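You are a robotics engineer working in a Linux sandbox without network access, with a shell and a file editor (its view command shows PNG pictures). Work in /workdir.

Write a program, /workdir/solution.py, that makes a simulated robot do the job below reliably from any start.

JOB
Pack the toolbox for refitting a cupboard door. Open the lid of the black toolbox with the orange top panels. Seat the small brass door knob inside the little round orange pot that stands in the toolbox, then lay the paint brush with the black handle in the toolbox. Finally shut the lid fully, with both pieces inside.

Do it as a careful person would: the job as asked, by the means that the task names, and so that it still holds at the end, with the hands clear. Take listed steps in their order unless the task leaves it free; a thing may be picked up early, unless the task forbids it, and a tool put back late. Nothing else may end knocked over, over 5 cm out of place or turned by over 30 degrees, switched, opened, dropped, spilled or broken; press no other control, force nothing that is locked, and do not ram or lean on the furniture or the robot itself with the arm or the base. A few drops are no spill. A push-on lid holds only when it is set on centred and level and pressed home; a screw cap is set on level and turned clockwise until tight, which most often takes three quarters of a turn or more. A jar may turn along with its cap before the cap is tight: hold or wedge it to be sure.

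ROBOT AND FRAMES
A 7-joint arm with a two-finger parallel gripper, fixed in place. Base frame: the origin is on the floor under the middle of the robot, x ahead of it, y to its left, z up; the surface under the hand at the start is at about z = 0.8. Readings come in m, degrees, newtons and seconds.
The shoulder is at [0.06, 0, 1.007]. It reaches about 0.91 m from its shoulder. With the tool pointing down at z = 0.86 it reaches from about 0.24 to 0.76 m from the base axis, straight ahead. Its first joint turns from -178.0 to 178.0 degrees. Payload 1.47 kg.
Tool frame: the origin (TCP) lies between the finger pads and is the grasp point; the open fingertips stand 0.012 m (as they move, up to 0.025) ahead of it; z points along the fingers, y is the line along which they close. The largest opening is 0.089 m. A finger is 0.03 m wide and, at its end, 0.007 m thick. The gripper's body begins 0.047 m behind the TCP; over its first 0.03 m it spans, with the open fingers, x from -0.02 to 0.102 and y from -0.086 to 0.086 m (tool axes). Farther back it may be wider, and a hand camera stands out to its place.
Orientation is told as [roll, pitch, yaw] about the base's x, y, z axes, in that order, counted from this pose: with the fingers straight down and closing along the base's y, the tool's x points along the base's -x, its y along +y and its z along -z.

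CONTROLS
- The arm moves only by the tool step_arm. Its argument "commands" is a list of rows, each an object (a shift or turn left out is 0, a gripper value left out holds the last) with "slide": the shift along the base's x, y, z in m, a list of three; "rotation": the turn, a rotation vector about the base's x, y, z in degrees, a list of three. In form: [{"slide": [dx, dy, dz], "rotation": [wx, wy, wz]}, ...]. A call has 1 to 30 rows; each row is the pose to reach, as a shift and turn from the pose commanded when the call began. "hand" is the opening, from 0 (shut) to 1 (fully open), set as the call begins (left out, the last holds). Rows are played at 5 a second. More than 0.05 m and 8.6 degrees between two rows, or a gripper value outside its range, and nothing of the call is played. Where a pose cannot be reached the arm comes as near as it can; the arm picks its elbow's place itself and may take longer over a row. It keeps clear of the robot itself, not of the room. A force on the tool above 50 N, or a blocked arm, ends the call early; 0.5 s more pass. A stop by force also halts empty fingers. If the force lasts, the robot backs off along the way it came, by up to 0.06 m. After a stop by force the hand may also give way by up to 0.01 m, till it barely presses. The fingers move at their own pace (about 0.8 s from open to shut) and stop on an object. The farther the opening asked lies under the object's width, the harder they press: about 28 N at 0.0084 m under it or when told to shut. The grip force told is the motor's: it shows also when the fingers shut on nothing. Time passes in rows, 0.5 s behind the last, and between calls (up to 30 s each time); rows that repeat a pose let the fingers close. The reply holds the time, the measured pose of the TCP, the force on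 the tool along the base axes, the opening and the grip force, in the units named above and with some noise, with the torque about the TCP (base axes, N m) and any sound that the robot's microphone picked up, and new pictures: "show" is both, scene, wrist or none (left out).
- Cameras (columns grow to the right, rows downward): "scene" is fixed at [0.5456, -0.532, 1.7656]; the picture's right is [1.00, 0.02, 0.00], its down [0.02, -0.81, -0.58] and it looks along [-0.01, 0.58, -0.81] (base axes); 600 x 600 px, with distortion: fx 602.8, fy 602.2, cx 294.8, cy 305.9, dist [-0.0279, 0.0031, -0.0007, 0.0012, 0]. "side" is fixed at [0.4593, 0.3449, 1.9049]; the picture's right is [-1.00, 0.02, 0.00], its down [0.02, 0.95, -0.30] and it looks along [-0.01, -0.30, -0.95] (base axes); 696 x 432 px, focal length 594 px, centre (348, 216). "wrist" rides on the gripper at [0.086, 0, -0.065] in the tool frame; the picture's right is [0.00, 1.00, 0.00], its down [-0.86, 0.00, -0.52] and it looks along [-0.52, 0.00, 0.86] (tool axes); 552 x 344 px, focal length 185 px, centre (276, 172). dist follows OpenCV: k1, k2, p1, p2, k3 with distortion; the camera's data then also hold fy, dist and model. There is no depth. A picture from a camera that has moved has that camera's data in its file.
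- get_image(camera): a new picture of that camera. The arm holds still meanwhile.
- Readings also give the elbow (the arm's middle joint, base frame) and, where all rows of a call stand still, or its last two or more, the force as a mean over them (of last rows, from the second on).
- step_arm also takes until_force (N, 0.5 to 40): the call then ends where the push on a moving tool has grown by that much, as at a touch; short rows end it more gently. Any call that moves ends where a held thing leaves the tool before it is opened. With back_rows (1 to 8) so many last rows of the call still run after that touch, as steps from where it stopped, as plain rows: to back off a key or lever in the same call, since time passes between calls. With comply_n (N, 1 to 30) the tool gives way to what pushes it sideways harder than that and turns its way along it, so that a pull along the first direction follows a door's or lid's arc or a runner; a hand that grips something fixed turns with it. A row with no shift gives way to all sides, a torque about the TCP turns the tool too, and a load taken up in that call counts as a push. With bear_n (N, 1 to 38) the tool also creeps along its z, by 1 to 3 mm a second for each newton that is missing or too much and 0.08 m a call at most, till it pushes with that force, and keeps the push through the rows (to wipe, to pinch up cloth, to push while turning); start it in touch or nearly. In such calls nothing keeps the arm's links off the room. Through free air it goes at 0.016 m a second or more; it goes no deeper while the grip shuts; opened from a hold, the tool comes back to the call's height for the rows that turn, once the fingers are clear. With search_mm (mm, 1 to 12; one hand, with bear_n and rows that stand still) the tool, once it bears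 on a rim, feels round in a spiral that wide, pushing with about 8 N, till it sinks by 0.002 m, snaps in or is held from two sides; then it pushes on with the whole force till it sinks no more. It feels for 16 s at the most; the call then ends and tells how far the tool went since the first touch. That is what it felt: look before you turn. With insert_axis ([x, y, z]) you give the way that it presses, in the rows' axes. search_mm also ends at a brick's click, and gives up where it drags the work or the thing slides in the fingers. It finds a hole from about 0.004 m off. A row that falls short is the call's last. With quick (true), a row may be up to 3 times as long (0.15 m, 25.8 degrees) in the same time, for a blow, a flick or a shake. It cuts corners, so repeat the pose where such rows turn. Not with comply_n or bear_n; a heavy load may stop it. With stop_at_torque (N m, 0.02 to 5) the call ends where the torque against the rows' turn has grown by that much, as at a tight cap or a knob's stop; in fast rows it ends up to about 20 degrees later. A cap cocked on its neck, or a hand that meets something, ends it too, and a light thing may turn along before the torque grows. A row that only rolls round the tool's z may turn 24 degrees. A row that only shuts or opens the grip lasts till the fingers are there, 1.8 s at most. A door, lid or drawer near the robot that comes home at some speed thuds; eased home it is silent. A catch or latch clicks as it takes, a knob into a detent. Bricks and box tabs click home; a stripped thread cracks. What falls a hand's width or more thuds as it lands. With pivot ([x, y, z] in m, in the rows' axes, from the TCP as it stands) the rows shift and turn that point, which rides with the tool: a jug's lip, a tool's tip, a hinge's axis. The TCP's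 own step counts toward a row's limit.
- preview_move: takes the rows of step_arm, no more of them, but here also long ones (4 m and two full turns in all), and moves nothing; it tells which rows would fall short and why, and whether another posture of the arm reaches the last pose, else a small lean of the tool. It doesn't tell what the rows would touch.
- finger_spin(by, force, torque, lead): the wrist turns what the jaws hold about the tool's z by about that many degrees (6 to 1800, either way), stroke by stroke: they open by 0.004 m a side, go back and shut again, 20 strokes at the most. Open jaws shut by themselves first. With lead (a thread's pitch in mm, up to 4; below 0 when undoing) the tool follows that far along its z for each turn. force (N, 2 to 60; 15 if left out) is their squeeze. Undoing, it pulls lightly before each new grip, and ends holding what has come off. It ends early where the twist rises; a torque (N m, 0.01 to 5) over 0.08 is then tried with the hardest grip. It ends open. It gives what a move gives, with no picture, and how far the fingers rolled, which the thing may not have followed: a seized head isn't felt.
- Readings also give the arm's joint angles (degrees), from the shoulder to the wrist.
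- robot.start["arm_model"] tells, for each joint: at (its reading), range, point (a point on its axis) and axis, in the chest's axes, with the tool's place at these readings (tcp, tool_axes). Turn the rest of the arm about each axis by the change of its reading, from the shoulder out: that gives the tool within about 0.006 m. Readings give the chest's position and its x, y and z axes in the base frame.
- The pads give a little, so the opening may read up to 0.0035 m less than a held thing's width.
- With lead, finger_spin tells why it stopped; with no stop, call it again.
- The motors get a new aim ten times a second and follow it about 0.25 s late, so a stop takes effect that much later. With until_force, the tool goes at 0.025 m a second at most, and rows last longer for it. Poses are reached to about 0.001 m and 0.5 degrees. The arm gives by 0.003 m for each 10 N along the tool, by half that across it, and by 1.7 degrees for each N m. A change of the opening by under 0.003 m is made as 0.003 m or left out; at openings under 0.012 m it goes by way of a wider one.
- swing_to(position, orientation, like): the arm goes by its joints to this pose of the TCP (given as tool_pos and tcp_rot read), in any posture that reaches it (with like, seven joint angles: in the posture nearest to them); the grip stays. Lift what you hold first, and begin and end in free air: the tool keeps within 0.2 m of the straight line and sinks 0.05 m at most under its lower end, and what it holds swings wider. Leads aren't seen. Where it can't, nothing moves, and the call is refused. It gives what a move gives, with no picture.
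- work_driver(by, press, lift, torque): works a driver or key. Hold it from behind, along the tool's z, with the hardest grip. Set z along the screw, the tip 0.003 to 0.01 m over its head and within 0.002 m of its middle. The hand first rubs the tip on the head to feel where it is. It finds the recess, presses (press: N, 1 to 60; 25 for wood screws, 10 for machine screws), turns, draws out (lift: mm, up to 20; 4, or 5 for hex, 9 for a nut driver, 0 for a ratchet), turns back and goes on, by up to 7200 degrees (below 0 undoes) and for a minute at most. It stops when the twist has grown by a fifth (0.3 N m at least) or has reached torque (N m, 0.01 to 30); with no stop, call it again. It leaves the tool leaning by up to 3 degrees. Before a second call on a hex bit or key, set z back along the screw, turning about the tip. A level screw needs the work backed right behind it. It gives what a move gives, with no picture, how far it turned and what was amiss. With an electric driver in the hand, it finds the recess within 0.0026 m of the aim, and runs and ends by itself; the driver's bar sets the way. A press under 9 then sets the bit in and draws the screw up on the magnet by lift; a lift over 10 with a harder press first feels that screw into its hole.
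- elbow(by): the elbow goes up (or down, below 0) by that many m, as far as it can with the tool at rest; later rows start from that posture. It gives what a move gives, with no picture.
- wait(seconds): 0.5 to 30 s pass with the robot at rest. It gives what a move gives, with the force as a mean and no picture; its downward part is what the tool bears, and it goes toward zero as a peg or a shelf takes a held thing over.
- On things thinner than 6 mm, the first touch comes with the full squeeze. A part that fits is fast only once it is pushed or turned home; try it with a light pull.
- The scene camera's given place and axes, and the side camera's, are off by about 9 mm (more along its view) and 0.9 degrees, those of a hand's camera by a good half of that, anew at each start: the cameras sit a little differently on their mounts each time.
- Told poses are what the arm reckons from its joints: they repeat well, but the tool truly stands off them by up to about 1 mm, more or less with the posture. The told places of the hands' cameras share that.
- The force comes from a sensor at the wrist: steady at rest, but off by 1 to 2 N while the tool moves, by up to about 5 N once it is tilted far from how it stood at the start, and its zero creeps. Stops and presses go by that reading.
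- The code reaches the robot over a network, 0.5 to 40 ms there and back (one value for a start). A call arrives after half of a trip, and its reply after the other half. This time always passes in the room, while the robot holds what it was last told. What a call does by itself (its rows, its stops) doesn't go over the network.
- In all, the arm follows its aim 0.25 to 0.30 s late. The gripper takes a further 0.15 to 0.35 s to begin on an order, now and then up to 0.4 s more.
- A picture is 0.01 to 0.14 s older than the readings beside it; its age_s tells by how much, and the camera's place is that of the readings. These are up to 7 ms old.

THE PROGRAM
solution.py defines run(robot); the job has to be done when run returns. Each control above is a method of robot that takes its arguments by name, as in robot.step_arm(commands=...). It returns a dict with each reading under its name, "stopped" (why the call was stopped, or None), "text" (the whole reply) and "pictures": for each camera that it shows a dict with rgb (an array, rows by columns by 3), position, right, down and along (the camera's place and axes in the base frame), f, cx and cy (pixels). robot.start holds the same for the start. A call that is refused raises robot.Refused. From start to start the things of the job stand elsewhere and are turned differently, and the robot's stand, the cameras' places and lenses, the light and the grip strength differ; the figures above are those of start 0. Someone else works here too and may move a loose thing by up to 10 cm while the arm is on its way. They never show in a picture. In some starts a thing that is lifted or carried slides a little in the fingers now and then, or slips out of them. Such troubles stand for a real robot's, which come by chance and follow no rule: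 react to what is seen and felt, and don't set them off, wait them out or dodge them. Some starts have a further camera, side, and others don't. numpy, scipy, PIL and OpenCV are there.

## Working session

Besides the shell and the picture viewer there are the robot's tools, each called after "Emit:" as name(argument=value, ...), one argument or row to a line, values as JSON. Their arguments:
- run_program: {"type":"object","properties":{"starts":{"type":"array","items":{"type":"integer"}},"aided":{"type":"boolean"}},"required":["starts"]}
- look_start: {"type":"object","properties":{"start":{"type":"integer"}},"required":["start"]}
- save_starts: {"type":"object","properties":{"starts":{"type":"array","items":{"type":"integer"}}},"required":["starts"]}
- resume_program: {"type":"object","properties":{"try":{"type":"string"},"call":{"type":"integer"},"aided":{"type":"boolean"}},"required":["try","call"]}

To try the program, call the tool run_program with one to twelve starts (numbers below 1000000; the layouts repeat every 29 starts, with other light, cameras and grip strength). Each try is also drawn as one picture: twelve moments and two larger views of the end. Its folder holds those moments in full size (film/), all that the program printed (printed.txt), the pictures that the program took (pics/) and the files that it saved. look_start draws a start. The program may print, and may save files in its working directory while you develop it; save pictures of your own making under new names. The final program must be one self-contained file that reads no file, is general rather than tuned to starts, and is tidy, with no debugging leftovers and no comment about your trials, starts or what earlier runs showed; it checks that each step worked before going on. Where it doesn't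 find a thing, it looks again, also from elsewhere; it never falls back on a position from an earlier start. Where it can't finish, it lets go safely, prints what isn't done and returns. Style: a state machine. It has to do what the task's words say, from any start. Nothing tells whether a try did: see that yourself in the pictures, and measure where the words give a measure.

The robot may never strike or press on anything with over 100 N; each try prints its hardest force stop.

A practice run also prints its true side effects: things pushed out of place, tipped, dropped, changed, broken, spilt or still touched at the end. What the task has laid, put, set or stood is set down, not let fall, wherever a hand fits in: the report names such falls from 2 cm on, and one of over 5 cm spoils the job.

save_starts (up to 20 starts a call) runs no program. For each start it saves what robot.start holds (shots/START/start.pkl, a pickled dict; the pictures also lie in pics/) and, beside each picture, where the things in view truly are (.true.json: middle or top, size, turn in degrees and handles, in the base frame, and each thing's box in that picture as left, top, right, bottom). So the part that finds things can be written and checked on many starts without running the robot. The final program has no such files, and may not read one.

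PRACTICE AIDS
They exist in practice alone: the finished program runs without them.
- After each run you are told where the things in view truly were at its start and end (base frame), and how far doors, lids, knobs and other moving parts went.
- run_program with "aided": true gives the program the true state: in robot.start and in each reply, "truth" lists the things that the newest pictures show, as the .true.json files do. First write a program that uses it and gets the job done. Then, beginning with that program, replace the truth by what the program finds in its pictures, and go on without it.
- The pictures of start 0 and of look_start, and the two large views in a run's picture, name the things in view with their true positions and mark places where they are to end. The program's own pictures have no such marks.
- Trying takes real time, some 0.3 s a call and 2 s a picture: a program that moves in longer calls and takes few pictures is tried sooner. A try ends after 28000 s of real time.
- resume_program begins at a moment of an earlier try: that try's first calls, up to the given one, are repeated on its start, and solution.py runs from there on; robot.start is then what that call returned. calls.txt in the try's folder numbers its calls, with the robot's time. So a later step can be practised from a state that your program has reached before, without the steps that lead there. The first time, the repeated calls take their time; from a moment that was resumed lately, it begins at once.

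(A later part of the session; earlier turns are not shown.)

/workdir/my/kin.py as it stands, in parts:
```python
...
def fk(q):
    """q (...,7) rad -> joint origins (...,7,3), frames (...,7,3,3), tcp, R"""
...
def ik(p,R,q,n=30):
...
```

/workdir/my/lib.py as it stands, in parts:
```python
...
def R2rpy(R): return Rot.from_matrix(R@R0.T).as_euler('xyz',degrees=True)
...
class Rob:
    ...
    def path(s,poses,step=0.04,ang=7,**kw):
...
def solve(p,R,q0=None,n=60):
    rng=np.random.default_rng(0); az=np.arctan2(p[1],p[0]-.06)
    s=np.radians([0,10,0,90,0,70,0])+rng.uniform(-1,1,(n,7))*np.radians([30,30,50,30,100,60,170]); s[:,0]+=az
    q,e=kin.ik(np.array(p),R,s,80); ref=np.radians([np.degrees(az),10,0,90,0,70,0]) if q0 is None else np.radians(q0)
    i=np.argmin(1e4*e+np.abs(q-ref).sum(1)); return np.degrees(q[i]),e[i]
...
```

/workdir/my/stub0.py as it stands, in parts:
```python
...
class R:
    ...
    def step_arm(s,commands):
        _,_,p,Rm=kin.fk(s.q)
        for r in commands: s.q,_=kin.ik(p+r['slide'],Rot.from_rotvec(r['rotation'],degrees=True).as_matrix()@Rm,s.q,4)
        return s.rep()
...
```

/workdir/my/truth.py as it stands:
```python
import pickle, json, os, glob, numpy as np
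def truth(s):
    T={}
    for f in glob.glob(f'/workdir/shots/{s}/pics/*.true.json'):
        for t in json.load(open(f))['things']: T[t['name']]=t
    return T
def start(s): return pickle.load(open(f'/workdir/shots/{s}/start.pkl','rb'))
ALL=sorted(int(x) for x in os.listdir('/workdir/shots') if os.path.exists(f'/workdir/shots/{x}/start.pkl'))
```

View /workdir/my/v.png

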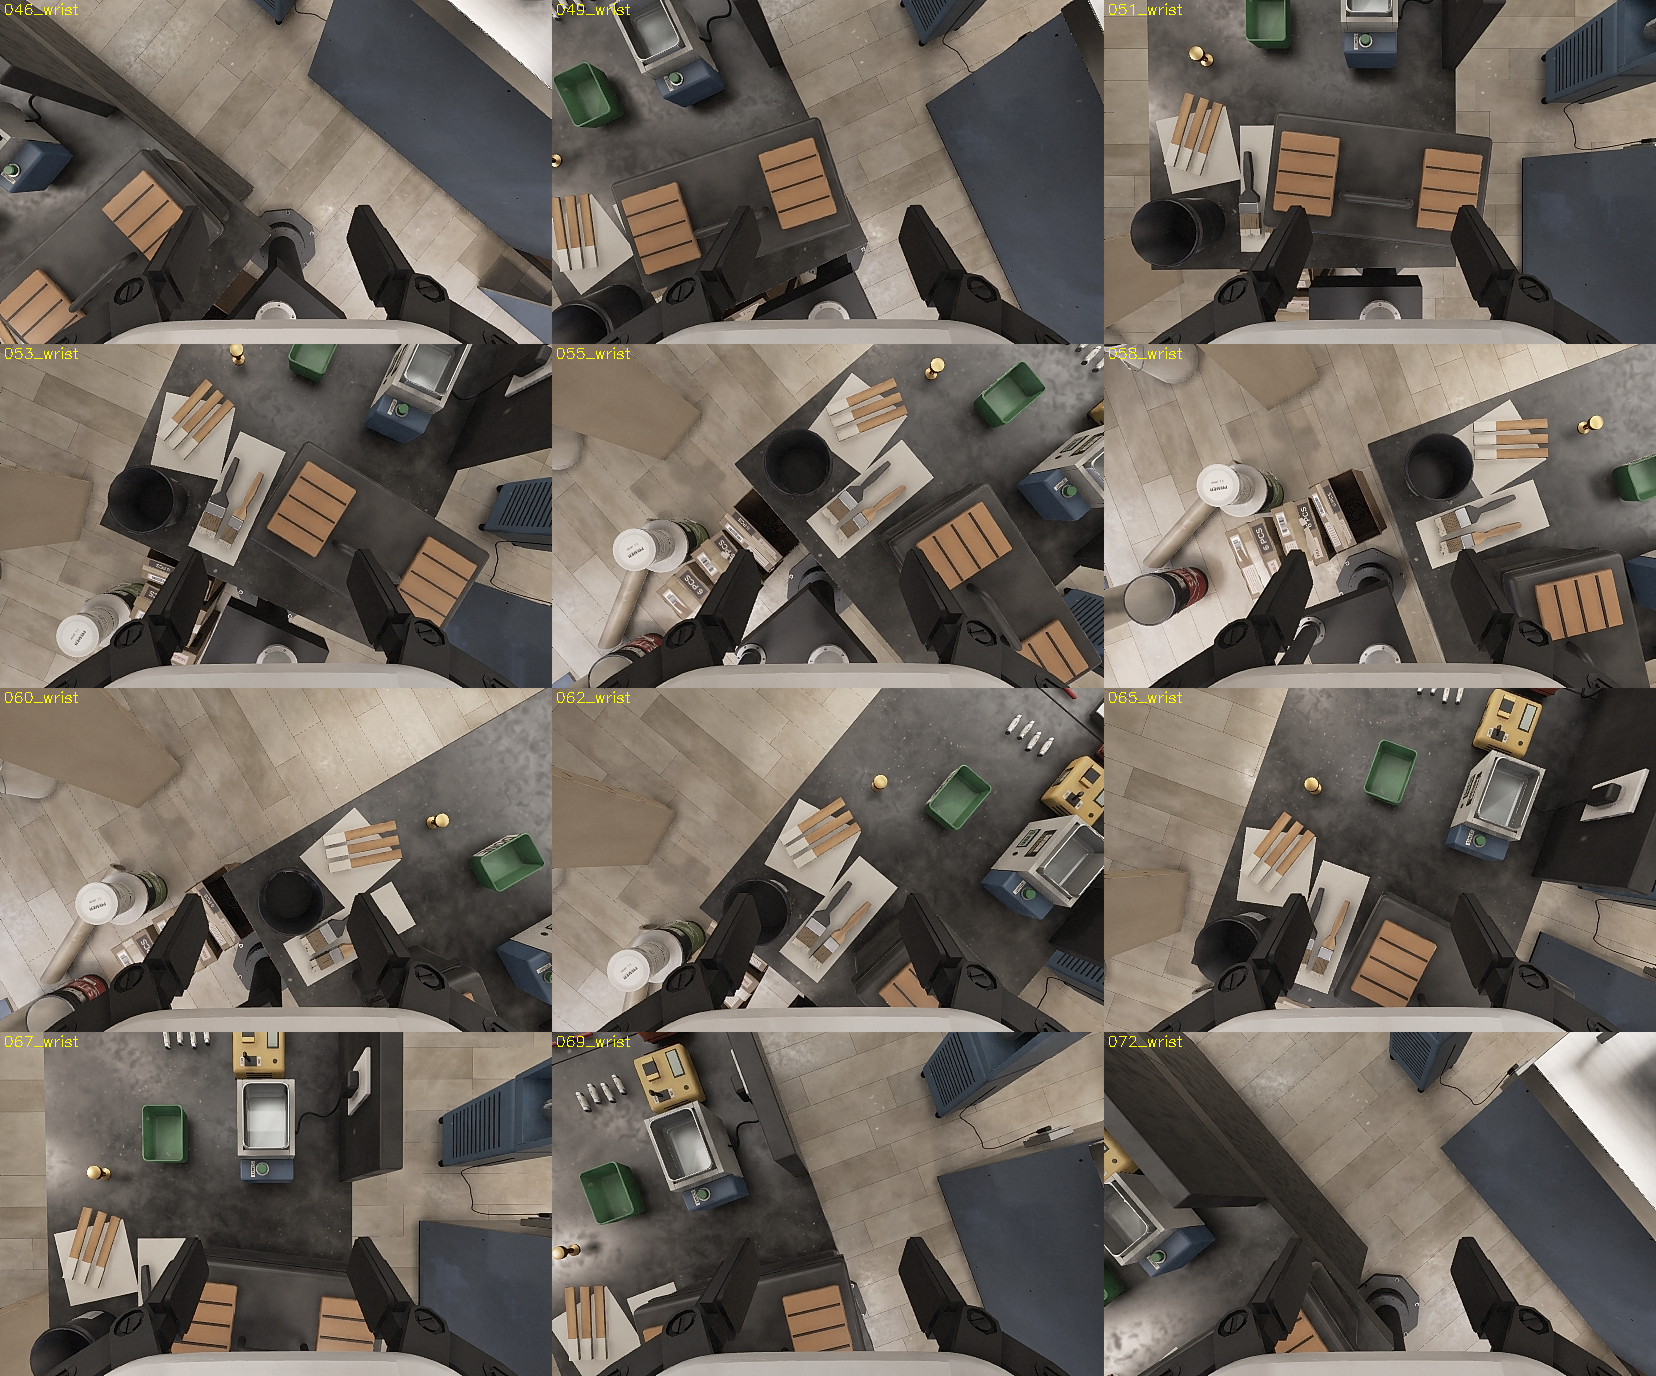

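```bash
mkdir -p /workdir/my/src; cd /workdir/my/src
cat > a_head.py <<'E'
"""Packs the toolbox: lid open, brass knob into the orange pot, black brush into the box, lid shut."""
import copy

import cv2
import numpy as np
from scipy import ndimage
from scipy.optimize import least_squares
from scipy.spatial.transform import Rotation

BENCH = 0.8
UP = np.array([0.0, 0.0, 1.0])
FULL_OPENING = 0.089
rad = np.radians


class Setback(Exception):
    """A step did not work out; the state machine decides what to try next."""


# ---------------------------------------------------------------- geometry

def unit(v):
    v = np.asarray(v, float)
    return v / np.maximum(np.linalg.norm(v, axis=-1, keepdims=True), 1e-12)


def level(angle):
    """Horizontal unit vectors with the given headings."""
    return np.stack([np.cos(angle), np.sin(angle), np.zeros_like(angle)], -1)


def turn(axis, angle):
    """Rotation matrices about the given axes; broadcasts."""
    vector = np.asarray(axis, float) * np.asarray(angle, float)[..., None]
    return Rotation.from_rotvec(vector.reshape(-1, 3)).as_matrix().reshape(vector.shape + (3,))


def turn_between(target, source):
    """Rotation vectors that take the source frames to the target frames."""
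    m = target @ np.swapaxes(source, -1, -2)
    v = 0.5 * np.stack([m[..., 2, 1] - m[..., 1, 2], m[..., 0, 2] - m[..., 2, 0], m[..., 1, 0] - m[..., 0, 1]], -1)
    sine = np.linalg.norm(v, axis=-1, keepdims=True)
    cosine = (np.trace(m, axis1=-2, axis2=-1)[..., None] - 1) / 2
    return v * np.arctan2(sine, cosine) / np.maximum(sine, 1e-9)


def hand_frame(heading, pitch=0.0, roll=0.0):
    """Tool axes with the camera towards heading; pitch leans the fingers that way, roll across it."""
    heading, pitch, roll = np.broadcast_arrays(heading, pitch, roll)
    return turn(UP, heading) @ turn([1, 0, 0], roll) @ turn([0, -1, 0], pitch) @ np.diag([1.0, -1.0, -1.0])


def apply(frames, vectors):
    return (frames @ np.asarray(vectors, float)[..., None])[..., 0]


def wrap(angle):
    return (angle + np.pi) % (2 * np.pi) - np.pi


def combinations(*values):
    return [v.ravel() for v in np.meshgrid(*values, indexing="ij")]


def block_distance(*excess):
    """Signed distance to a block, from how far a point lies outside it along each axis."""
    outside = np.sqrt(sum(np.maximum(e, 0) ** 2 for e in excess))
    return outside + np.minimum(np.maximum.reduce(excess), 0)


def segment_distance(points, a, b):
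    offset, along = points - a[:, None], (b - a)[:, None]
    t = np.clip((offset * along).sum(-1) / (along * along).sum(-1), 0, 1)
    return np.linalg.norm(offset - t[..., None] * along, axis=-1)


# ---------------------------------------------------------------- the arm's model

SHOULDER = np.array([0.06, 0.0, 1.007])
POLE = np.array([-0.11, 0.17])
JOINT_LOW = rad([-172, -113, -172, 30, -172, -92, -172])
JOINT_HIGH = rad([172, 115, 172, 172, 172, 170, 172])
JOINT_OFFSETS = np.array([[0, 0, 0], [0, 0, 0], [0, 0, .293], [.0525, 0, 0], [-.0775, 0, .3425], [0, 0, 0],
                          [-.076, 0, .097]])
FLANGE_TO_TCP = 0.1498
LINK_BALLS = {
    1: [(0, .06, .07, .058), (0, .02, .13, .055), (0, 0, .19, .052)],
    2: [(0, 0, -.06, .052), (.0525, 0, 0, .054)],
    3: [(0, -.07, 0, .054), (-.04, -.07, .045, .052), (-.0775, -.045, .085, .052), (-.0775, 0, .1, .05),
        (-.0775, 0, .15, .048), (-.0775, 0, .19, .046)],
    4: [(0, -.01, -.125, .04), (0, -.04, -.09, .034), (0, -.055, -.05, .036), (0, -.045, 0, .048)],
    5: [(0, 0, 0, .048), (0, .035, 0, .05), (-.04, .01, 0, .048), (-.076, 0, 0, .046), (-.035, .015, .035, .046),
        (-.076, 0, .05, .042), (-.076, 0, .09, .042)]}
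ARM_BALLS = sum(map(len, LINK_BALLS.values()))
PALM_BALLS = [(.004, .027, -.07, .027), (.004, -.027, -.07, .027), (.004, 0, -.07, .027), (0, .016, -.115, .037),
              (0, -.016, -.115, .037), (-.038, 0, -.1, .025), (.087, 0, -.082, .028), (.055, 0, -.11, .016),
              (0, 0, -.165, .04)]
CAMERA_PLACE = np.array([0.086, 0.0, -0.065])
CAMERA_LEAN = rad(31)


def fingertip(opening):
    """How far the fingertips stand ahead of the TCP."""
    return -0.030 + np.sqrt(0.055 ** 2 - (opening / 2 - 0.009) ** 2)


def knuckle(opening):
    return opening / 2 + 0.051 - 0.16 * max(opening - 0.04, 0), fingertip(opening) - 0.068 - 0.2 * max(opening - 0.04, 0)


def hand_balls(opening):
    """Balls (x, y, z, radius) in the tool frame that fill the hand; the last eight are the finger pads."""
    tip, half = fingertip(opening), opening / 2
    out, back = knuckle(opening)
    balls = list(PALM_BALLS)
    for side in (1, -1):
        balls += [(0, side * (out - .008), back - .004, .009), (0, side * (half + .012), tip - .046, .014)]
    for side, x in zip(*combinations([1, -1], [1, -1])):
        balls += [(x * .012, side * (half + .0035), tip - .004, .004), (x * .009, side * (half + .0065), tip - .02, .007)]
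    return np.array(balls)


def forward(q):
    """Joint origins, link frames, TCP and tool axes for joint angles q of shape (..., 7)."""
    q = np.asarray(q, float)
    frame = np.broadcast_to(np.eye(3), q.shape[:-1] + (3, 3))
    place = np.broadcast_to(SHOULDER, q.shape[:-1] + (3,))
    places, frames = [], []
    for i, offset in enumerate(JOINT_OFFSETS):
        x, y, z = frame[..., 0], frame[..., 1], frame[..., 2]
        place = place + offset[0] * x + offset[2] * z
        c, s = np.cos(q[..., i, None]), np.sin(q[..., i, None])
        frame = np.stack([c * x - s * z, y, c * z + s * x] if i % 2 else [c * x + s * y, c * y - s * x, z], -1)
        places.append(place)
        frames.append(frame)
    return places, frames, place + FLANGE_TO_TCP * frame[..., 2], frame * [-1, -1, 1]


def inverse(q, place, axes, steps, keep_swivel=False):
    """Least joint motion from q to a tool pose, as the robot makes it; also tells where the pose is met."""
    for step in range(steps + 1):
        places, frames, tcp, tool = forward(q)
        error = np.concatenate([place - tcp, 0.3 * turn_between(axes, tool)], -1)
        if step == steps:
            break
        joint_axes = np.stack([f[..., 1 if i % 2 else 2] for i, f in enumerate(frames)], -2)
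        rows = np.concatenate([np.cross(joint_axes, tcp[..., None, :] - np.stack(places, -2)), 0.3 * joint_axes], -1)
        if keep_swivel:
            rows[..., 2, :] = 0
        gram = np.swapaxes(rows, -1, -2) @ rows + 3e-5 * np.eye(6)
        change = (rows @ np.linalg.solve(gram, error[..., None]))[..., 0]
        q = q + change * np.minimum(1, 0.5 / np.maximum(np.abs(change).max(-1, keepdims=True), 1e-9))
        q[..., 3] = np.maximum(q[..., 3], rad(26))
    return q, np.linalg.norm(error, axis=-1) < 1e-3


def within_limits(q):
    return ((q > JOINT_LOW) & (q < JOINT_HIGH)).all(-1)


def postures(place, axes, swivels=(0, 40, -40)):
    """Elbow-up joint solutions for tool poses; returns the pose each belongs to, and the solutions."""
    index, flip, swivel = combinations(np.arange(len(place)), [1, -1], rad(swivels))
    along = axes[index, :, 2]
    flange = place[index] - 0.2468 * along - SHOULDER
    inward = unit(0.15 * UP - flange * [1, 1, 0] - 0.5 * flange * UP)
    wrist = flange + 0.076 * flip[:, None] * unit(inward - along * (inward * along).sum(-1, keepdims=True))
    near = np.linalg.norm(wrist, axis=1) < 0.67
    index, flip, swivel, wrist = index[near], flip[near], swivel[near], wrist[near]
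    span, upper, fore = np.clip(np.linalg.norm(wrist, axis=1), 0.1, 0.64), 0.2977, 0.3512
    q = np.zeros((len(index), 7))
    q[:, 3] = np.arccos((span ** 2 - upper ** 2 - fore ** 2) / (2 * upper * fore)) + rad(22.9)
    q[:, 1] = (np.arctan2(np.hypot(wrist[:, 0], wrist[:, 1]), wrist[:, 2]) - rad(10.2)
               - np.arccos(np.clip((span ** 2 + upper ** 2 - fore ** 2) / (2 * span * upper), -1, 1)))
    q[:, 2] = swivel
    reached = forward(q)[0][4] - SHOULDER
    q[:, 0] = np.arctan2(wrist[:, 1], wrist[:, 0]) - np.arctan2(reached[:, 1], reached[:, 0])
    m = np.swapaxes(forward(q)[1][3], -1, -2) @ (axes[index] * [-1, -1, 1])
    q[:, 4] = np.arctan2(flip * m[:, 1, 2], flip * m[:, 0, 2])
    q[:, 5] = flip * np.arccos(np.clip(m[:, 2, 2], -1, 1))
    q[:, 6] = np.arctan2(flip * m[:, 2, 1], -flip * m[:, 2, 0])
    q, met = inverse(q, place[index], axes[index], 9, keep_swivel=True)
    q = wrap(q)
    good = met & within_limits(q)
    return index[good], q[good]


def ball_centres(q, tool_balls):
    places, frames, tcp, tool = forward(q)
    parts = [(places[i], frames[i], np.array(balls)) for i, balls in LINK_BALLS.items()] + [(tcp, tool, tool_balls)]
    centres = [p[:, None] + np.swapaxes(f @ b[:, :3].T, 1, 2) for p, f, b in parts]
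    return np.concatenate(centres, 1).astype("f4"), np.concatenate([b[:, 3] for _, _, b in parts]).astype("f4")


def own_room(centres, radii):
    """Least gap between the arm and itself, its stand and the camera pole."""
    x, y, z = np.moveaxis(centres, -1, 0)
    gap = (np.hypot(x - POLE[0], y - POLE[1]) - 0.05 - radii).min(1)
    outer = slice(15, ARM_BALLS + len(PALM_BALLS) + 4)
    column = np.sqrt((x - SHOULDER[0]) ** 2 + y ** 2 + np.maximum(z - SHOULDER[2], 0) ** 2) - 0.08 - radii
    gap = np.minimum(gap, column[:, 15:].min(1))
    for a, b, part in ((0, 3, outer), (8, 11, slice(ARM_BALLS, None))):
        distance = segment_distance(centres[:, part], centres[:, a], centres[:, b]) - 0.068 - radii[part]
        gap = np.minimum(gap, distance.min(1))
    return gap
E
cat > b_world.py <<'E'


# ---------------------------------------------------------------- the toolbox and the room

HALF_LENGTH, HALF_WIDTH = 0.213, 0.113
FLOOR, RIM = BENCH + 0.006, BENCH + 0.115
HINGE = np.array([0.0, 0.114, BENCH + 0.117])
HANDLE = np.array([0.0, -0.144, 0.058])
HANDLE_THICKNESS = 0.016
LID_OPEN = rad(105)
PANEL_INNER, PANEL_OUTER, PANEL_HALF, PANEL_TOP, RIB_TOP, RIB_PITCH = 0.0809, 0.1895, 0.0746, 0.038, 0.0416, 0.04


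class Toolbox:
    """Pose of the toolbox. Its x runs along the handle, its y towards the hinge; the lid's frame starts there."""

    def __init__(self, x, y, yaw, lid=0.0):
        self.centre, self.yaw, self.lid = np.array([x, y, 0.0]), yaw, lid
        self.axes = turn(UP, yaw)

    def pose(self):
        return np.array([self.centre[0], self.centre[1], self.yaw])

    def to_base(self, points):
        return self.centre + np.asarray(points, float) @ self.axes.T

    def to_local(self, points):
        return (points - self.centre) @ self.axes

    def lid_axes(self, lid=None):
        return self.axes @ turn([-1, 0, 0], self.lid if lid is None else lid)

    def on_lid(self, points, lid=None):
        return self.to_base(HINGE) + apply(self.lid_axes(lid), points)

    def footprint_distance(self, points):
        local = np.abs(self.to_local(points))
        return block_distance(local[..., 0] - HALF_LENGTH, local[..., 1] - HALF_WIDTH)

    def distances(self, points, lid):
        """Distances of points to the walls and lid, and to the handle."""
        x, y, z = np.moveaxis(self.to_local(points).astype("f4"), -1, 0)
        x = np.abs(x)
        ring = np.abs(block_distance(x - HALF_LENGTH + 0.007, np.abs(y) - HALF_WIDTH + 0.007)) - 0.007
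        y, height = y - float(HINGE[1]), z - float(HINGE[2])
        c, s = float(np.cos(lid)), float(np.sin(lid))
        across, above = c * y - s * height + 0.114, s * y + c * height
        slab = block_distance(x - 0.21, np.abs(across) - 0.11, np.abs(above - 0.017) - 0.017)
        panels = block_distance(np.abs(x - 0.135) - 0.055, np.abs(across) - PANEL_HALF, np.abs(above - 0.03) - 0.012)
        handle = block_distance(x - 0.066, np.abs(across + 0.03) - 0.006, np.abs(above - 0.045) - 0.019)
        return np.minimum(block_distance(ring, z - RIM), np.minimum(slab, panels)), handle


CELL = 0.008
GRID_X, GRID_Y = np.meshgrid(np.arange(-0.5, 1.16, CELL), np.arange(-1.1, 1.1, CELL))
GRID = np.stack([GRID_X, GRID_Y, np.full_like(GRID_X, BENCH)], -1)
GRID_RADIUS = np.hypot(GRID_X - SHOULDER[0], GRID_Y)
LEVELS = BENCH + CELL * np.arange(46)
TALLEST = BENCH + 0.22


def cell_of(points):
    rows = np.clip(np.rint((points[..., 1] - GRID_Y[0, 0]) / CELL), 0, GRID_X.shape[0] - 1)
    columns = np.clip(np.rint((points[..., 0] - GRID_X[0, 0]) / CELL), 0, GRID_X.shape[1] - 1)
    return rows.astype(int), columns.astype(int)


class Room:
    """What the arm must keep clear of: the bench, a height map of the things on it, and the toolbox."""

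    def __init__(self):
        self.box = None
        self.set_heights(np.where(GRID_RADIUS > 0.24, TALLEST, BENCH))

    def set_heights(self, heights):
        self.heights = heights
        solid = (LEVELS <= heights[..., None]) & (heights[..., None] > BENCH + 0.022)
        self.field = (ndimage.distance_transform_edt(~solid) * CELL - CELL / 2).astype("f4")

    def with_box(self, box):
        room = copy.copy(self)
        room.box = box
        return room

    def gap(self, q, opening, load=None, lid=None, on_handle=False):
        """Room to spare for each posture, beyond a safety margin. load: balls of a held thing, in the tool frame."""
        hand = hand_balls(opening)
        centres, radii = ball_centres(q, hand if load is None else np.vstack([hand, load]))
        margin = np.full(len(radii), 0.001, "f4")
        margin[:ARM_BALLS + len(PALM_BALLS)] = 0.005
        margin[:ARM_BALLS] = 0.012
        pads = slice(ARM_BALLS + len(hand) - 10, ARM_BALLS + len(hand))
        z = centres[..., 2]
        layer = np.clip(np.rint((z - BENCH) / CELL), 0, len(LEVELS) - 1).astype(int)
        distance = self.field[cell_of(centres) + (layer,)] + np.maximum(z - LEVELS[-1], 0)
        low = ARM_BALLS + len(PALM_BALLS)
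        distance[:, :low] = np.minimum(distance[:, :low], z[:, :low] - BENCH - 0.012)
        if self.box is not None:
            body, handle = self.box.distances(centres, self.box.lid if lid is None else lid)
            if on_handle:
                body[:, pads] += 0.02
                handle[:, low:] = 1
            distance = np.minimum(distance, np.minimum(body, handle))
        return np.minimum((distance - radii - margin).min(1), own_room(centres, radii))


# ---------------------------------------------------------------- planning

JOINT_WEIGHTS = np.array([1.0, 1.0, 0.6, 0.8, 0.5, 0.5, 0.25])


def strain(q):
    """Cost of postures near joint limits, a straight elbow or a straight wrist."""
    slack = np.minimum(q - JOINT_LOW, JOINT_HIGH - q)
    return (np.maximum(0.35 - slack, 0) ** 2).sum(-1) * 8 + 0.5 * np.maximum(0.25 - np.abs(q[..., 5]), 0)


def best_motion(room, stations, cost, now=None, keep=600, enough=0.02, swivels=(0, 40, -40)):
    """Picks one of several tool paths and a posture for it.

    stations: list of (places, axes, gap arguments), one entry per pose along the paths, hardest pose first.
    Returns the path's index, the postures along it and its cost, or None.
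    """
    index, q = postures(*stations[0][:2], swivels)
    least, worst, track = np.full(len(q), enough), np.zeros(len(q)), q[:, None][:, :0]
    total = cost[index]
    for place, axes, arguments in stations:
        if not len(index):
            return None
        q, met = inverse(q, place[index], axes[index], 4 if track.shape[1] else 0)
        least = np.minimum(least, room.gap(q, **arguments))
        worst = np.maximum(worst, strain(q))
        track = np.concatenate([track, q[:, None]], 1)
        total = cost[index] + worst + 1.2 * (1 - least / enough) ** 2 + 0.15 * np.abs(track[:, 0, 2])
        if now is not None:
            total += 0.1 * np.linalg.norm((q - now) * JOINT_WEIGHTS, axis=1)
        order = np.argsort(total)
        order = order[(met & within_limits(q) & (least > 0))[order]][:keep]
        index, q, least, worst, track, total = (a[order] for a in (index, q, least, worst, track, total))
    return (index[0], track[0], total[0]) if len(index) else None


def route(room, start, goal, opening, load):
    """Joint waypoints from start to goal whose straight connections stay clear, or None."""
    wanted = 0.025
    end_gaps = room.gap(np.array([start, goal]), opening, load)

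    def length(a, b):
        return np.linalg.norm((a - b) * JOINT_WEIGHTS, axis=-1)

    def spare(q):
        need = np.minimum(end_gaps[0] - 0.002 + 0.05 * length(q, start), end_gaps[1] - 0.002 + 0.05 * length(q, goal))
        return room.gap(q, opening, load) - np.minimum(need, wanted)

    def open_between(a, b):
        a, b = np.broadcast_arrays(a, b)
        free = np.ones(len(a), bool)
        count = int(length(a, b).max() / 0.05) + 2
        for fractions in np.array_split(np.random.default_rng(0).permutation(np.linspace(0, 1, count)), 4):
            if free.any() and len(fractions):
                q = a[free, None] + fractions[:, None] * (b - a)[free, None]
                free[free] = spare(q.reshape(-1, 7)).reshape(len(q), -1).min(1) > 0
        return free

    if open_between(start[None], goal[None])[0]:
        return [goal]
    rng = np.random.default_rng(1)
    for spread in (0.6, 1.0, 1.6):
        nodes = start + rng.uniform(-0.2, 1.2, (900, 1)).clip(0, 1) * (goal - start)
        nodes += spread * rng.uniform(0.3, 1, (900, 1)) * (
            rng.normal(size=(900, 7)) * rad([22, 22, 12, 25, 20, 25, 25]) - rad([0, 18, 0, 0, 0, 0, 0]))
        nodes = nodes[within_limits(nodes)]
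        nodes = nodes[spare(nodes) > 0.005]
        nodes = nodes[np.argsort(length(nodes, start) + length(nodes, goal))][:300]
        if not len(nodes):
            continue
        first, last = open_between(start[None], nodes), open_between(nodes, goal[None])
        if (first & last).any():
            return [nodes[first & last][0], goal]
        if first.any() and last.any():
            a, b = (rng.choice(nodes[side], 400) for side in (first, last))
            total = np.where(open_between(a, b), length(start, a) + length(a, b) + length(b, goal), np.inf)
            if np.isfinite(total.min()):
                return [a[total.argmin()], b[total.argmin()], goal]
    return None
E
cat > c_arm.py <<'E'


# ---------------------------------------------------------------- pictures

class View:
    """A picture from the hand camera, with the camera's pose corrected by its measured mounting error."""

    def __init__(self, picture, reading):
        self.rgb = np.asarray(picture["rgb"]).astype("f4")
        self.told_place = np.array(picture["position"], float)
        u, _, v = np.linalg.svd(np.column_stack([picture[k] for k in ("right", "down", "along")]))
        self.told_axes = u @ v
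        self.focal = picture["f"]
        self.middle = np.array([picture["cx"], picture["cy"]], float) - 0.5
        self.mount(np.zeros(6))
        self.visible = self.past_the_hand(reading)

    def mount(self, error):
        self.place = self.told_place + self.told_axes @ error[:3]
        self.axes = self.told_axes @ Rotation.from_rotvec(error[3:]).as_matrix()

    def project(self, points):
        local = (points - self.place) @ self.axes
        return self.middle + self.focal * local[..., :2] / np.maximum(local[..., 2:], 1e-3)

    def past_the_hand(self, reading):
        """Mask of the pixels that the gripper does not cover."""
        opening, axes = max(reading["width"], 0), tool_axes(reading)
        tip, (out, back) = fingertip(opening), knuckle(opening)
        mask = np.ones(self.rgb.shape[:2], "u1")
        finger = [(x, opening / 2 + y, tip - z) for x, y, z in zip(*combinations([-.016, .016], [0, .012], [0, .04]))]
        link = [(x, y, z) for x in (-.012, .012) for y, z in ((opening / 2, tip - .035), (out + .002, back + .004),
                                                               (opening / 2 + .02, tip - .035), (out, -.08), (0, -.05))]
        palm = list(zip(*combinations([-.02, .03], [-.052, .052], [-.046, -.08])))
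        for part in (finger, link, palm):
            for side in (1, -1):
                pixels = self.project(reading["tool_pos"] + (np.array(part) * [1, side, 1]) @ axes.T)
                cv2.fillConvexPoly(mask, cv2.convexHull(pixels.clip(-3000, 3000).astype("i4")), 0)
        return cv2.erode(mask, np.ones((15, 15), "u1"))

    def sample(self, points, image=None):
        """Values of the picture at a 2-D array of points in the room, and which of them are in view."""
        pixels = self.project(points).astype("f4")
        values = cv2.remap(self.rgb if image is None else image, pixels, None, cv2.INTER_LINEAR,
                           borderMode=cv2.BORDER_REPLICATE)
        return values, cv2.remap(self.visible, pixels, None, cv2.INTER_NEAREST) > 0


# ---------------------------------------------------------------- driving the arm

HAND_DOWN = np.diag([-1.0, 1.0, -1.0])


def tool_axes(reading):
    return Rotation.from_euler("xyz", reading["tcp_rot"], degrees=True).as_matrix() @ HAND_DOWN


class Arm:
    """The robot's controls in terms of absolute poses."""

    def __init__(self, robot, room):
        self.robot, self.room = robot, room
        self.mount_error = np.zeros(6)
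        self.load = None
        self.note(robot.start)

    def note(self, reading, aim=None):
        """Takes in a reply. The next rows count from the aim if the tool got there, else from where it is."""
        self.reading = reading
        self.q = rad(reading["joint angles"])
        self.opening = max(reading["width"], 0.0)
        self.force = np.array(reading["wrist_force"], float)
        self.tcp = np.array(reading["tool_pos"], float)
        self.stopped = reading.get("stopped")
        arrived = aim is not None and not self.stopped and np.linalg.norm(aim[0] - self.tcp) < 0.005
        self.place, self.axes = aim if arrived else (self.tcp, tool_axes(reading))
        return arrived

    def follow(self, poses, step=0.03, angle=7.0, **options):
        """Moves the tool straight from pose to pose; tells whether it arrived."""
        rows, (place, axes) = [], (self.place, self.axes)
        for goal, goal_axes in poses:
            spin = Rotation.from_matrix(goal_axes @ axes.T).as_rotvec()
            count = int(max(np.linalg.norm(goal - place) / step, np.linalg.norm(spin) / rad(angle)) + 0.999) or 1
            rows += [(place + t * (goal - place), turn(spin, t) @ axes) for t in np.arange(1, count + 1) / count]
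            place, axes = goal, goal_axes
        for first in range(0, len(rows), 30):
            part = rows[first:first + 30]
            commands = [{"slide": (p - self.place).tolist(),
                         "rotation": Rotation.from_matrix(a @ self.axes.T).as_rotvec(degrees=True).tolist()}
                        for p, a in part]
            if not self.note(self.robot.step_arm(commands=commands, **options), part[-1]):
                return False
        return True

    def move(self, place, axes=None, **options):
        return self.follow([(np.asarray(place, float), self.axes if axes is None else axes)], **options)

    def set_opening(self, opening):
        reading = self.robot.step_arm(commands=[{}], hand=float(np.clip(opening / FULL_OPENING, 0, 1)))
        self.note(reading, (self.place, self.axes))
        return self.opening

    def rest_force(self):
        self.note(self.robot.wait(seconds=0.5), (self.place, self.axes))
        return self.force

    def swing(self, goal):
        """One short move in joint space; where the robot refuses it, the tool is led along the same curve."""
        _, _, place, axes = forward(goal)
        orientation = Rotation.from_matrix(axes @ HAND_DOWN).as_euler("xyz", degrees=True)
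        try:
            reading = self.robot.swing_to(position=place.tolist(), orientation=orientation.tolist(),
                                          like=np.degrees(goal).tolist())
            self.note(reading, (place, axes))
        except self.robot.Refused:
            self.follow(zip(*forward(np.linspace(self.q, goal, 9)[1:])[2:]), step=0.045)
        if self.stopped:
            raise Setback("the arm was stopped on its way: %s" % self.stopped)

    def off_posture(self, q):
        centres, _ = ball_centres(np.array([q, self.q]), hand_balls(self.opening))
        return np.linalg.norm(centres[0] - centres[1], axis=1).max()

    def travel(self, goal):
        """Takes the arm to a posture along a clear route."""
        for _ in range(4):
            waypoints = route(self.room, self.q, goal, self.opening, self.load)
            if waypoints is None:
                raise Setback("no clear route for the arm")
            legs, last = [], self.q
            for point in waypoints:
                count = int(np.max(np.abs(point - last) / rad([45, 35, 45, 45, 60, 50, 100]))) + 1
                legs += list(np.linspace(last, point, count + 1)[1:])
                last = point
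            for leg in legs:
                self.swing(leg)
                if self.off_posture(leg) > 0.07:
                    break
            else:
                return
        raise Setback("the arm did not take the planned posture")

    def photo(self):
        view = View(self.robot.get_image(camera="wrist")["pictures"]["wrist"], self.reading)
        view.mount(self.mount_error)
        return view

    def look(self, target, distance, headings=None, lean=(0, 15, 30), off_axis=15):
        """Takes a picture of a point from about that distance, from a pose the arm can take nearby."""
        headings = rad(np.arange(0, 360, 30)) if headings is None else headings
        heading, pitch, roll, scale = combinations(headings, rad(sorted({*lean, *(-x for x in lean)})),
                                                   rad([0, -20, 20]), [1.0, 1.3])
        sight = hand_frame(heading, pitch, roll)[..., 2]
        axes = hand_frame(heading, pitch + CAMERA_LEAN - rad(off_axis), roll)
        place = target - distance * scale[:, None] * sight - apply(axes, CAMERA_PLACE)
        cost = 3 * (1 + sight[:, 2]) + scale
        found = best_motion(self.room, [(place, axes, {"opening": self.opening, "load": self.load})], cost, self.q,
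                            enough=0.05, swivels=(0,))
        if found is None:
            raise Setback("no pose to look from")
        self.travel(found[1][0])
        return self.photo()
E
cd ..; cat > t2.py <<'E'
import numpy as np, truth
for s in range(29):
    c=truth.start(s)['pictures']['scene']; p=np.array(c['position']); a=np.array(c['along']); t=p+a*(0.8-p[2])/a[2]
    az=np.degrees(np.arctan2(t[1],t[0]-.06)); T=truth.truth(s)
    print(s,'%.0f %.2f'%(az,np.hypot(t[0]-.06,t[1])),[round(np.degrees(np.arctan2(T[n]['centre'][1],T[n]['centre'][0]-.06))-az) for n in ('toolbox','cupboard knob','paint brush')],end=' | ')
print({k:(type(v),v if k!='rgb' else 0) for k,v in truth.start(0)['pictures']['wrist'].items()}, truth.start(0).keys())
E
python3 t2.py
```

```text
0 18 0.50 [-21, 27, -24] | 1 29 0.45 [-33, 21, -35] | 2 3 0.37 [-15, 32, 38] | 3 -71 0.42 [46, 9, 37] | 4 -1 0.50 [-5, 45, -4] | 5 37 0.48 [-33, 17, -31] | 6 -23 0.34 [-28, 6, 15] | 7 6 0.39 [-51, -27, -10] | 8 -44 0.44 [-10, 32, 33] | 9 8 0.48 [-13, 46, -14] | 10 6 0.60 [35, -8, 16] | 11 5 0.48 [18, -17, 17] | 12 26 0.33 [-32, -1, -51] | 13 -34 0.51 [1, 20, 37] | 14 -26 0.53 [23, -23, 6] | 15 -20 0.59 [-26, 2, 11] | 16 -26 0.46 [-30, 11, 17] | 17 32 0.48 [-32, -1, 9] | 18 31 0.50 [-5, -47, -17] | 19 11 0.41 [4, -22, 11] | 20 -24 0.44 [-30, 12, 15] | 21 -5 0.38 [4, 56, 11] | 22 -38 0.38 [-6, 30, 33] | 23 5 0.43 [18, -20, 9] | 24 -18 0.48 [21, 70, 12] | 25 -45 0.47 [29, -7, 8] | 26 -32 0.57 [29, 79, 26] | 27 -101 0.39 [17, 34, 47] | 28 -44 0.33 [43, 0, 24] | {'position': (<class 'numpy.ndarray'>, array([ 0.22  , -0.0956,  1.3339])), 'right': (<class 'numpy.ndarray'>, array([-2.e-04,  1.e+00,  8.e-04])), 'down': (<class 'numpy.ndarray'>, array([ 8.564e-01, -2.000e-04,  5.164e-01])), 'along': (<class 'numpy.ndarray'>,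 array([ 5.164e-01,  8.000e-04, -8.564e-01])), 'f': (<class 'float'>, 185.4), 'cx': (<class 'float'>, 276.0), 'cy': (<class 'float'>, 172.0), 'age_s': (<class 'float'>, 0.128), 'rgb': (<class 'numpy.ndarray'>, 0)} dict_keys(['stopped', 'text', 't', 'tool_pos', 'tcp_rot', 'wrist_force', 'ft_torque', 'width', 'grasp_force', 'joint angles', 'elbow', 'chest position', 'chest axes', 'pictures', 'arm_model'])
```

```bash
cd /workdir/my
cat > stub.py <<'E'
import sys; sys.path.insert(0,'/workdir/my')
from lib import *
import truth
class Stub:
    class Refused(Exception): pass
    def __init__(s,n): s.start=truth.start(n); s.q=np.radians(s.start['joint angles']); s.w=0.0888; s.t=0; s.T=list(truth.truth(n).values()); s.start['truth']=s.T; s.calls=0; s.trace=[]
    def rep(s):
        s.calls+=1; assert s.calls<3000
        _,_,p,Rm=kin.fk(s.q); return {'t':s.t,'tool_pos':p,'tcp_rot':R2rpy(Rm),'joint angles':np.degrees(s.q),'stopped':None,'text':'','width':s.w,'wrist_force':[0,0,0],'grasp_force':0,'ft_torque':[0,0,0],'truth':s.T}
    def step_arm(s,commands,hand=None,**k):
        _,_,p,Rm=kin.fk(s.q)
        if hand is not None: s.w=hand*0.089
        for r in commands: s.q,_=kin.ik(p+r.get('slide',[0,0,0]),Rot.from_rotvec(r.get('rotation',[0,0,0]),degrees=True).as_matrix()@Rm,s.q,4); s.t+=.2; s.trace.append(s.q)
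        s.t+=.5
        return s.rep()
    def swing_to(s,position,orientation,like): s.q=np.radians(like); s.t+=1.5; s.trace.append(s.q); return s.rep()
    def wait(s,seconds): s.t+=seconds; return s.rep()
    def get_image(s,camera):
        _,_,p,R=kin.fk(s.q); c=dict(s.start['pictures']['wrist']); c['position']=p+R@[.086,0,-.065]; c['right']=R@[0,1,0]; c['down']=R@[-.856,0,-.516]; c['along']=R@[-.516,0,.856]
        return {'pictures':{'wrist':c},'truth':s.T}
E
cat > src/x_collect.py <<'E'
import pickle, faulthandler, time
def run(robot):
    faulthandler.dump_traceback_later(900,exit=True); t0=time.time()
    arm=Arm(robot,Room()); V=[]; T={}
    g=robot.get_image
    def photo():
        r=g(camera='wrist'); V.append((r['pictures']['wrist'],{k:arm.reading[k] for k in ('tool_pos','tcp_rot','width','joint angles')}))
        for t in r.get('truth',[]): T.setdefault(t['name'],[]); T[t['name']]+=[t] if not any(u['centre']==t['centre'] for u in T[t['name']]) else []
    arm.photo=photo
    st=[(a,.33,1.25,20) for a in range(-90,67,26)]
    st2=[(a,.62,1.2,28) for a in range(-77,80,26)]
    if arm.tcp[1]>0: st=st[::-1]
    else: st2=st2[::-1]
    for a,r,z,p in st+st2:
        _,q=postures((SHOULDER*[1,1,0]+r*level(rad(a))+z*UP)[None],hand_frame(rad(a),rad(p))[None],(0,))
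        arm.travel(q[np.abs(q[:,6]).argmin()]); photo()
    b=np.array(T['toolbox'][0]['centre']); b[2]=.957; y=rad(T['toolbox'][0]['yaw'])
    for h in (np.array([y+np.pi/2,y-np.pi/2]),np.array([y+.6,y-.6,y+np.pi-.6,y+np.pi+.6])):
        try: arm.look(b,0.27,h)
        except Setback as e: print(e)
    for n in ('cupboard knob','paint brush'):
        try: arm.look(np.array(T[n][0]['centre']),0.34)
        except Setback as e: print(e)
    pickle.dump((V,T),open('data.pkl','wb')); print('%.0f s real, %.0f sim'%(time.time()-t0,arm.reading['t']))
    faulthandler.cancel_dump_traceback_later()
E
cat src/a_head.py src/b_world.py src/c_arm.py src/x_collect.py > ../solution.py
cat > dry.py <<'E'
import sys,os; sys.path.insert(0,'/workdir'); os.makedirs('/tmp/dry',exist_ok=True); os.chdir('/tmp/dry')
from stub import *
import solution
for s in sys.argv[1:]:
    r=Stub(int(s)); solution.run(r); print(s,r.calls)
E
timeout 500 python3 dry.py 0 2 3 8 27 26 22
```

```text
0 s real, 38 sim
0 25
0 s real, 36 sim
2 24
0 s real, 34 sim
3 23
0 s real, 39 sim
8 26
0 s real, 34 sim
27 23
0 s real, 39 sim
26 26
0 s real, 38 sim
22 25
```

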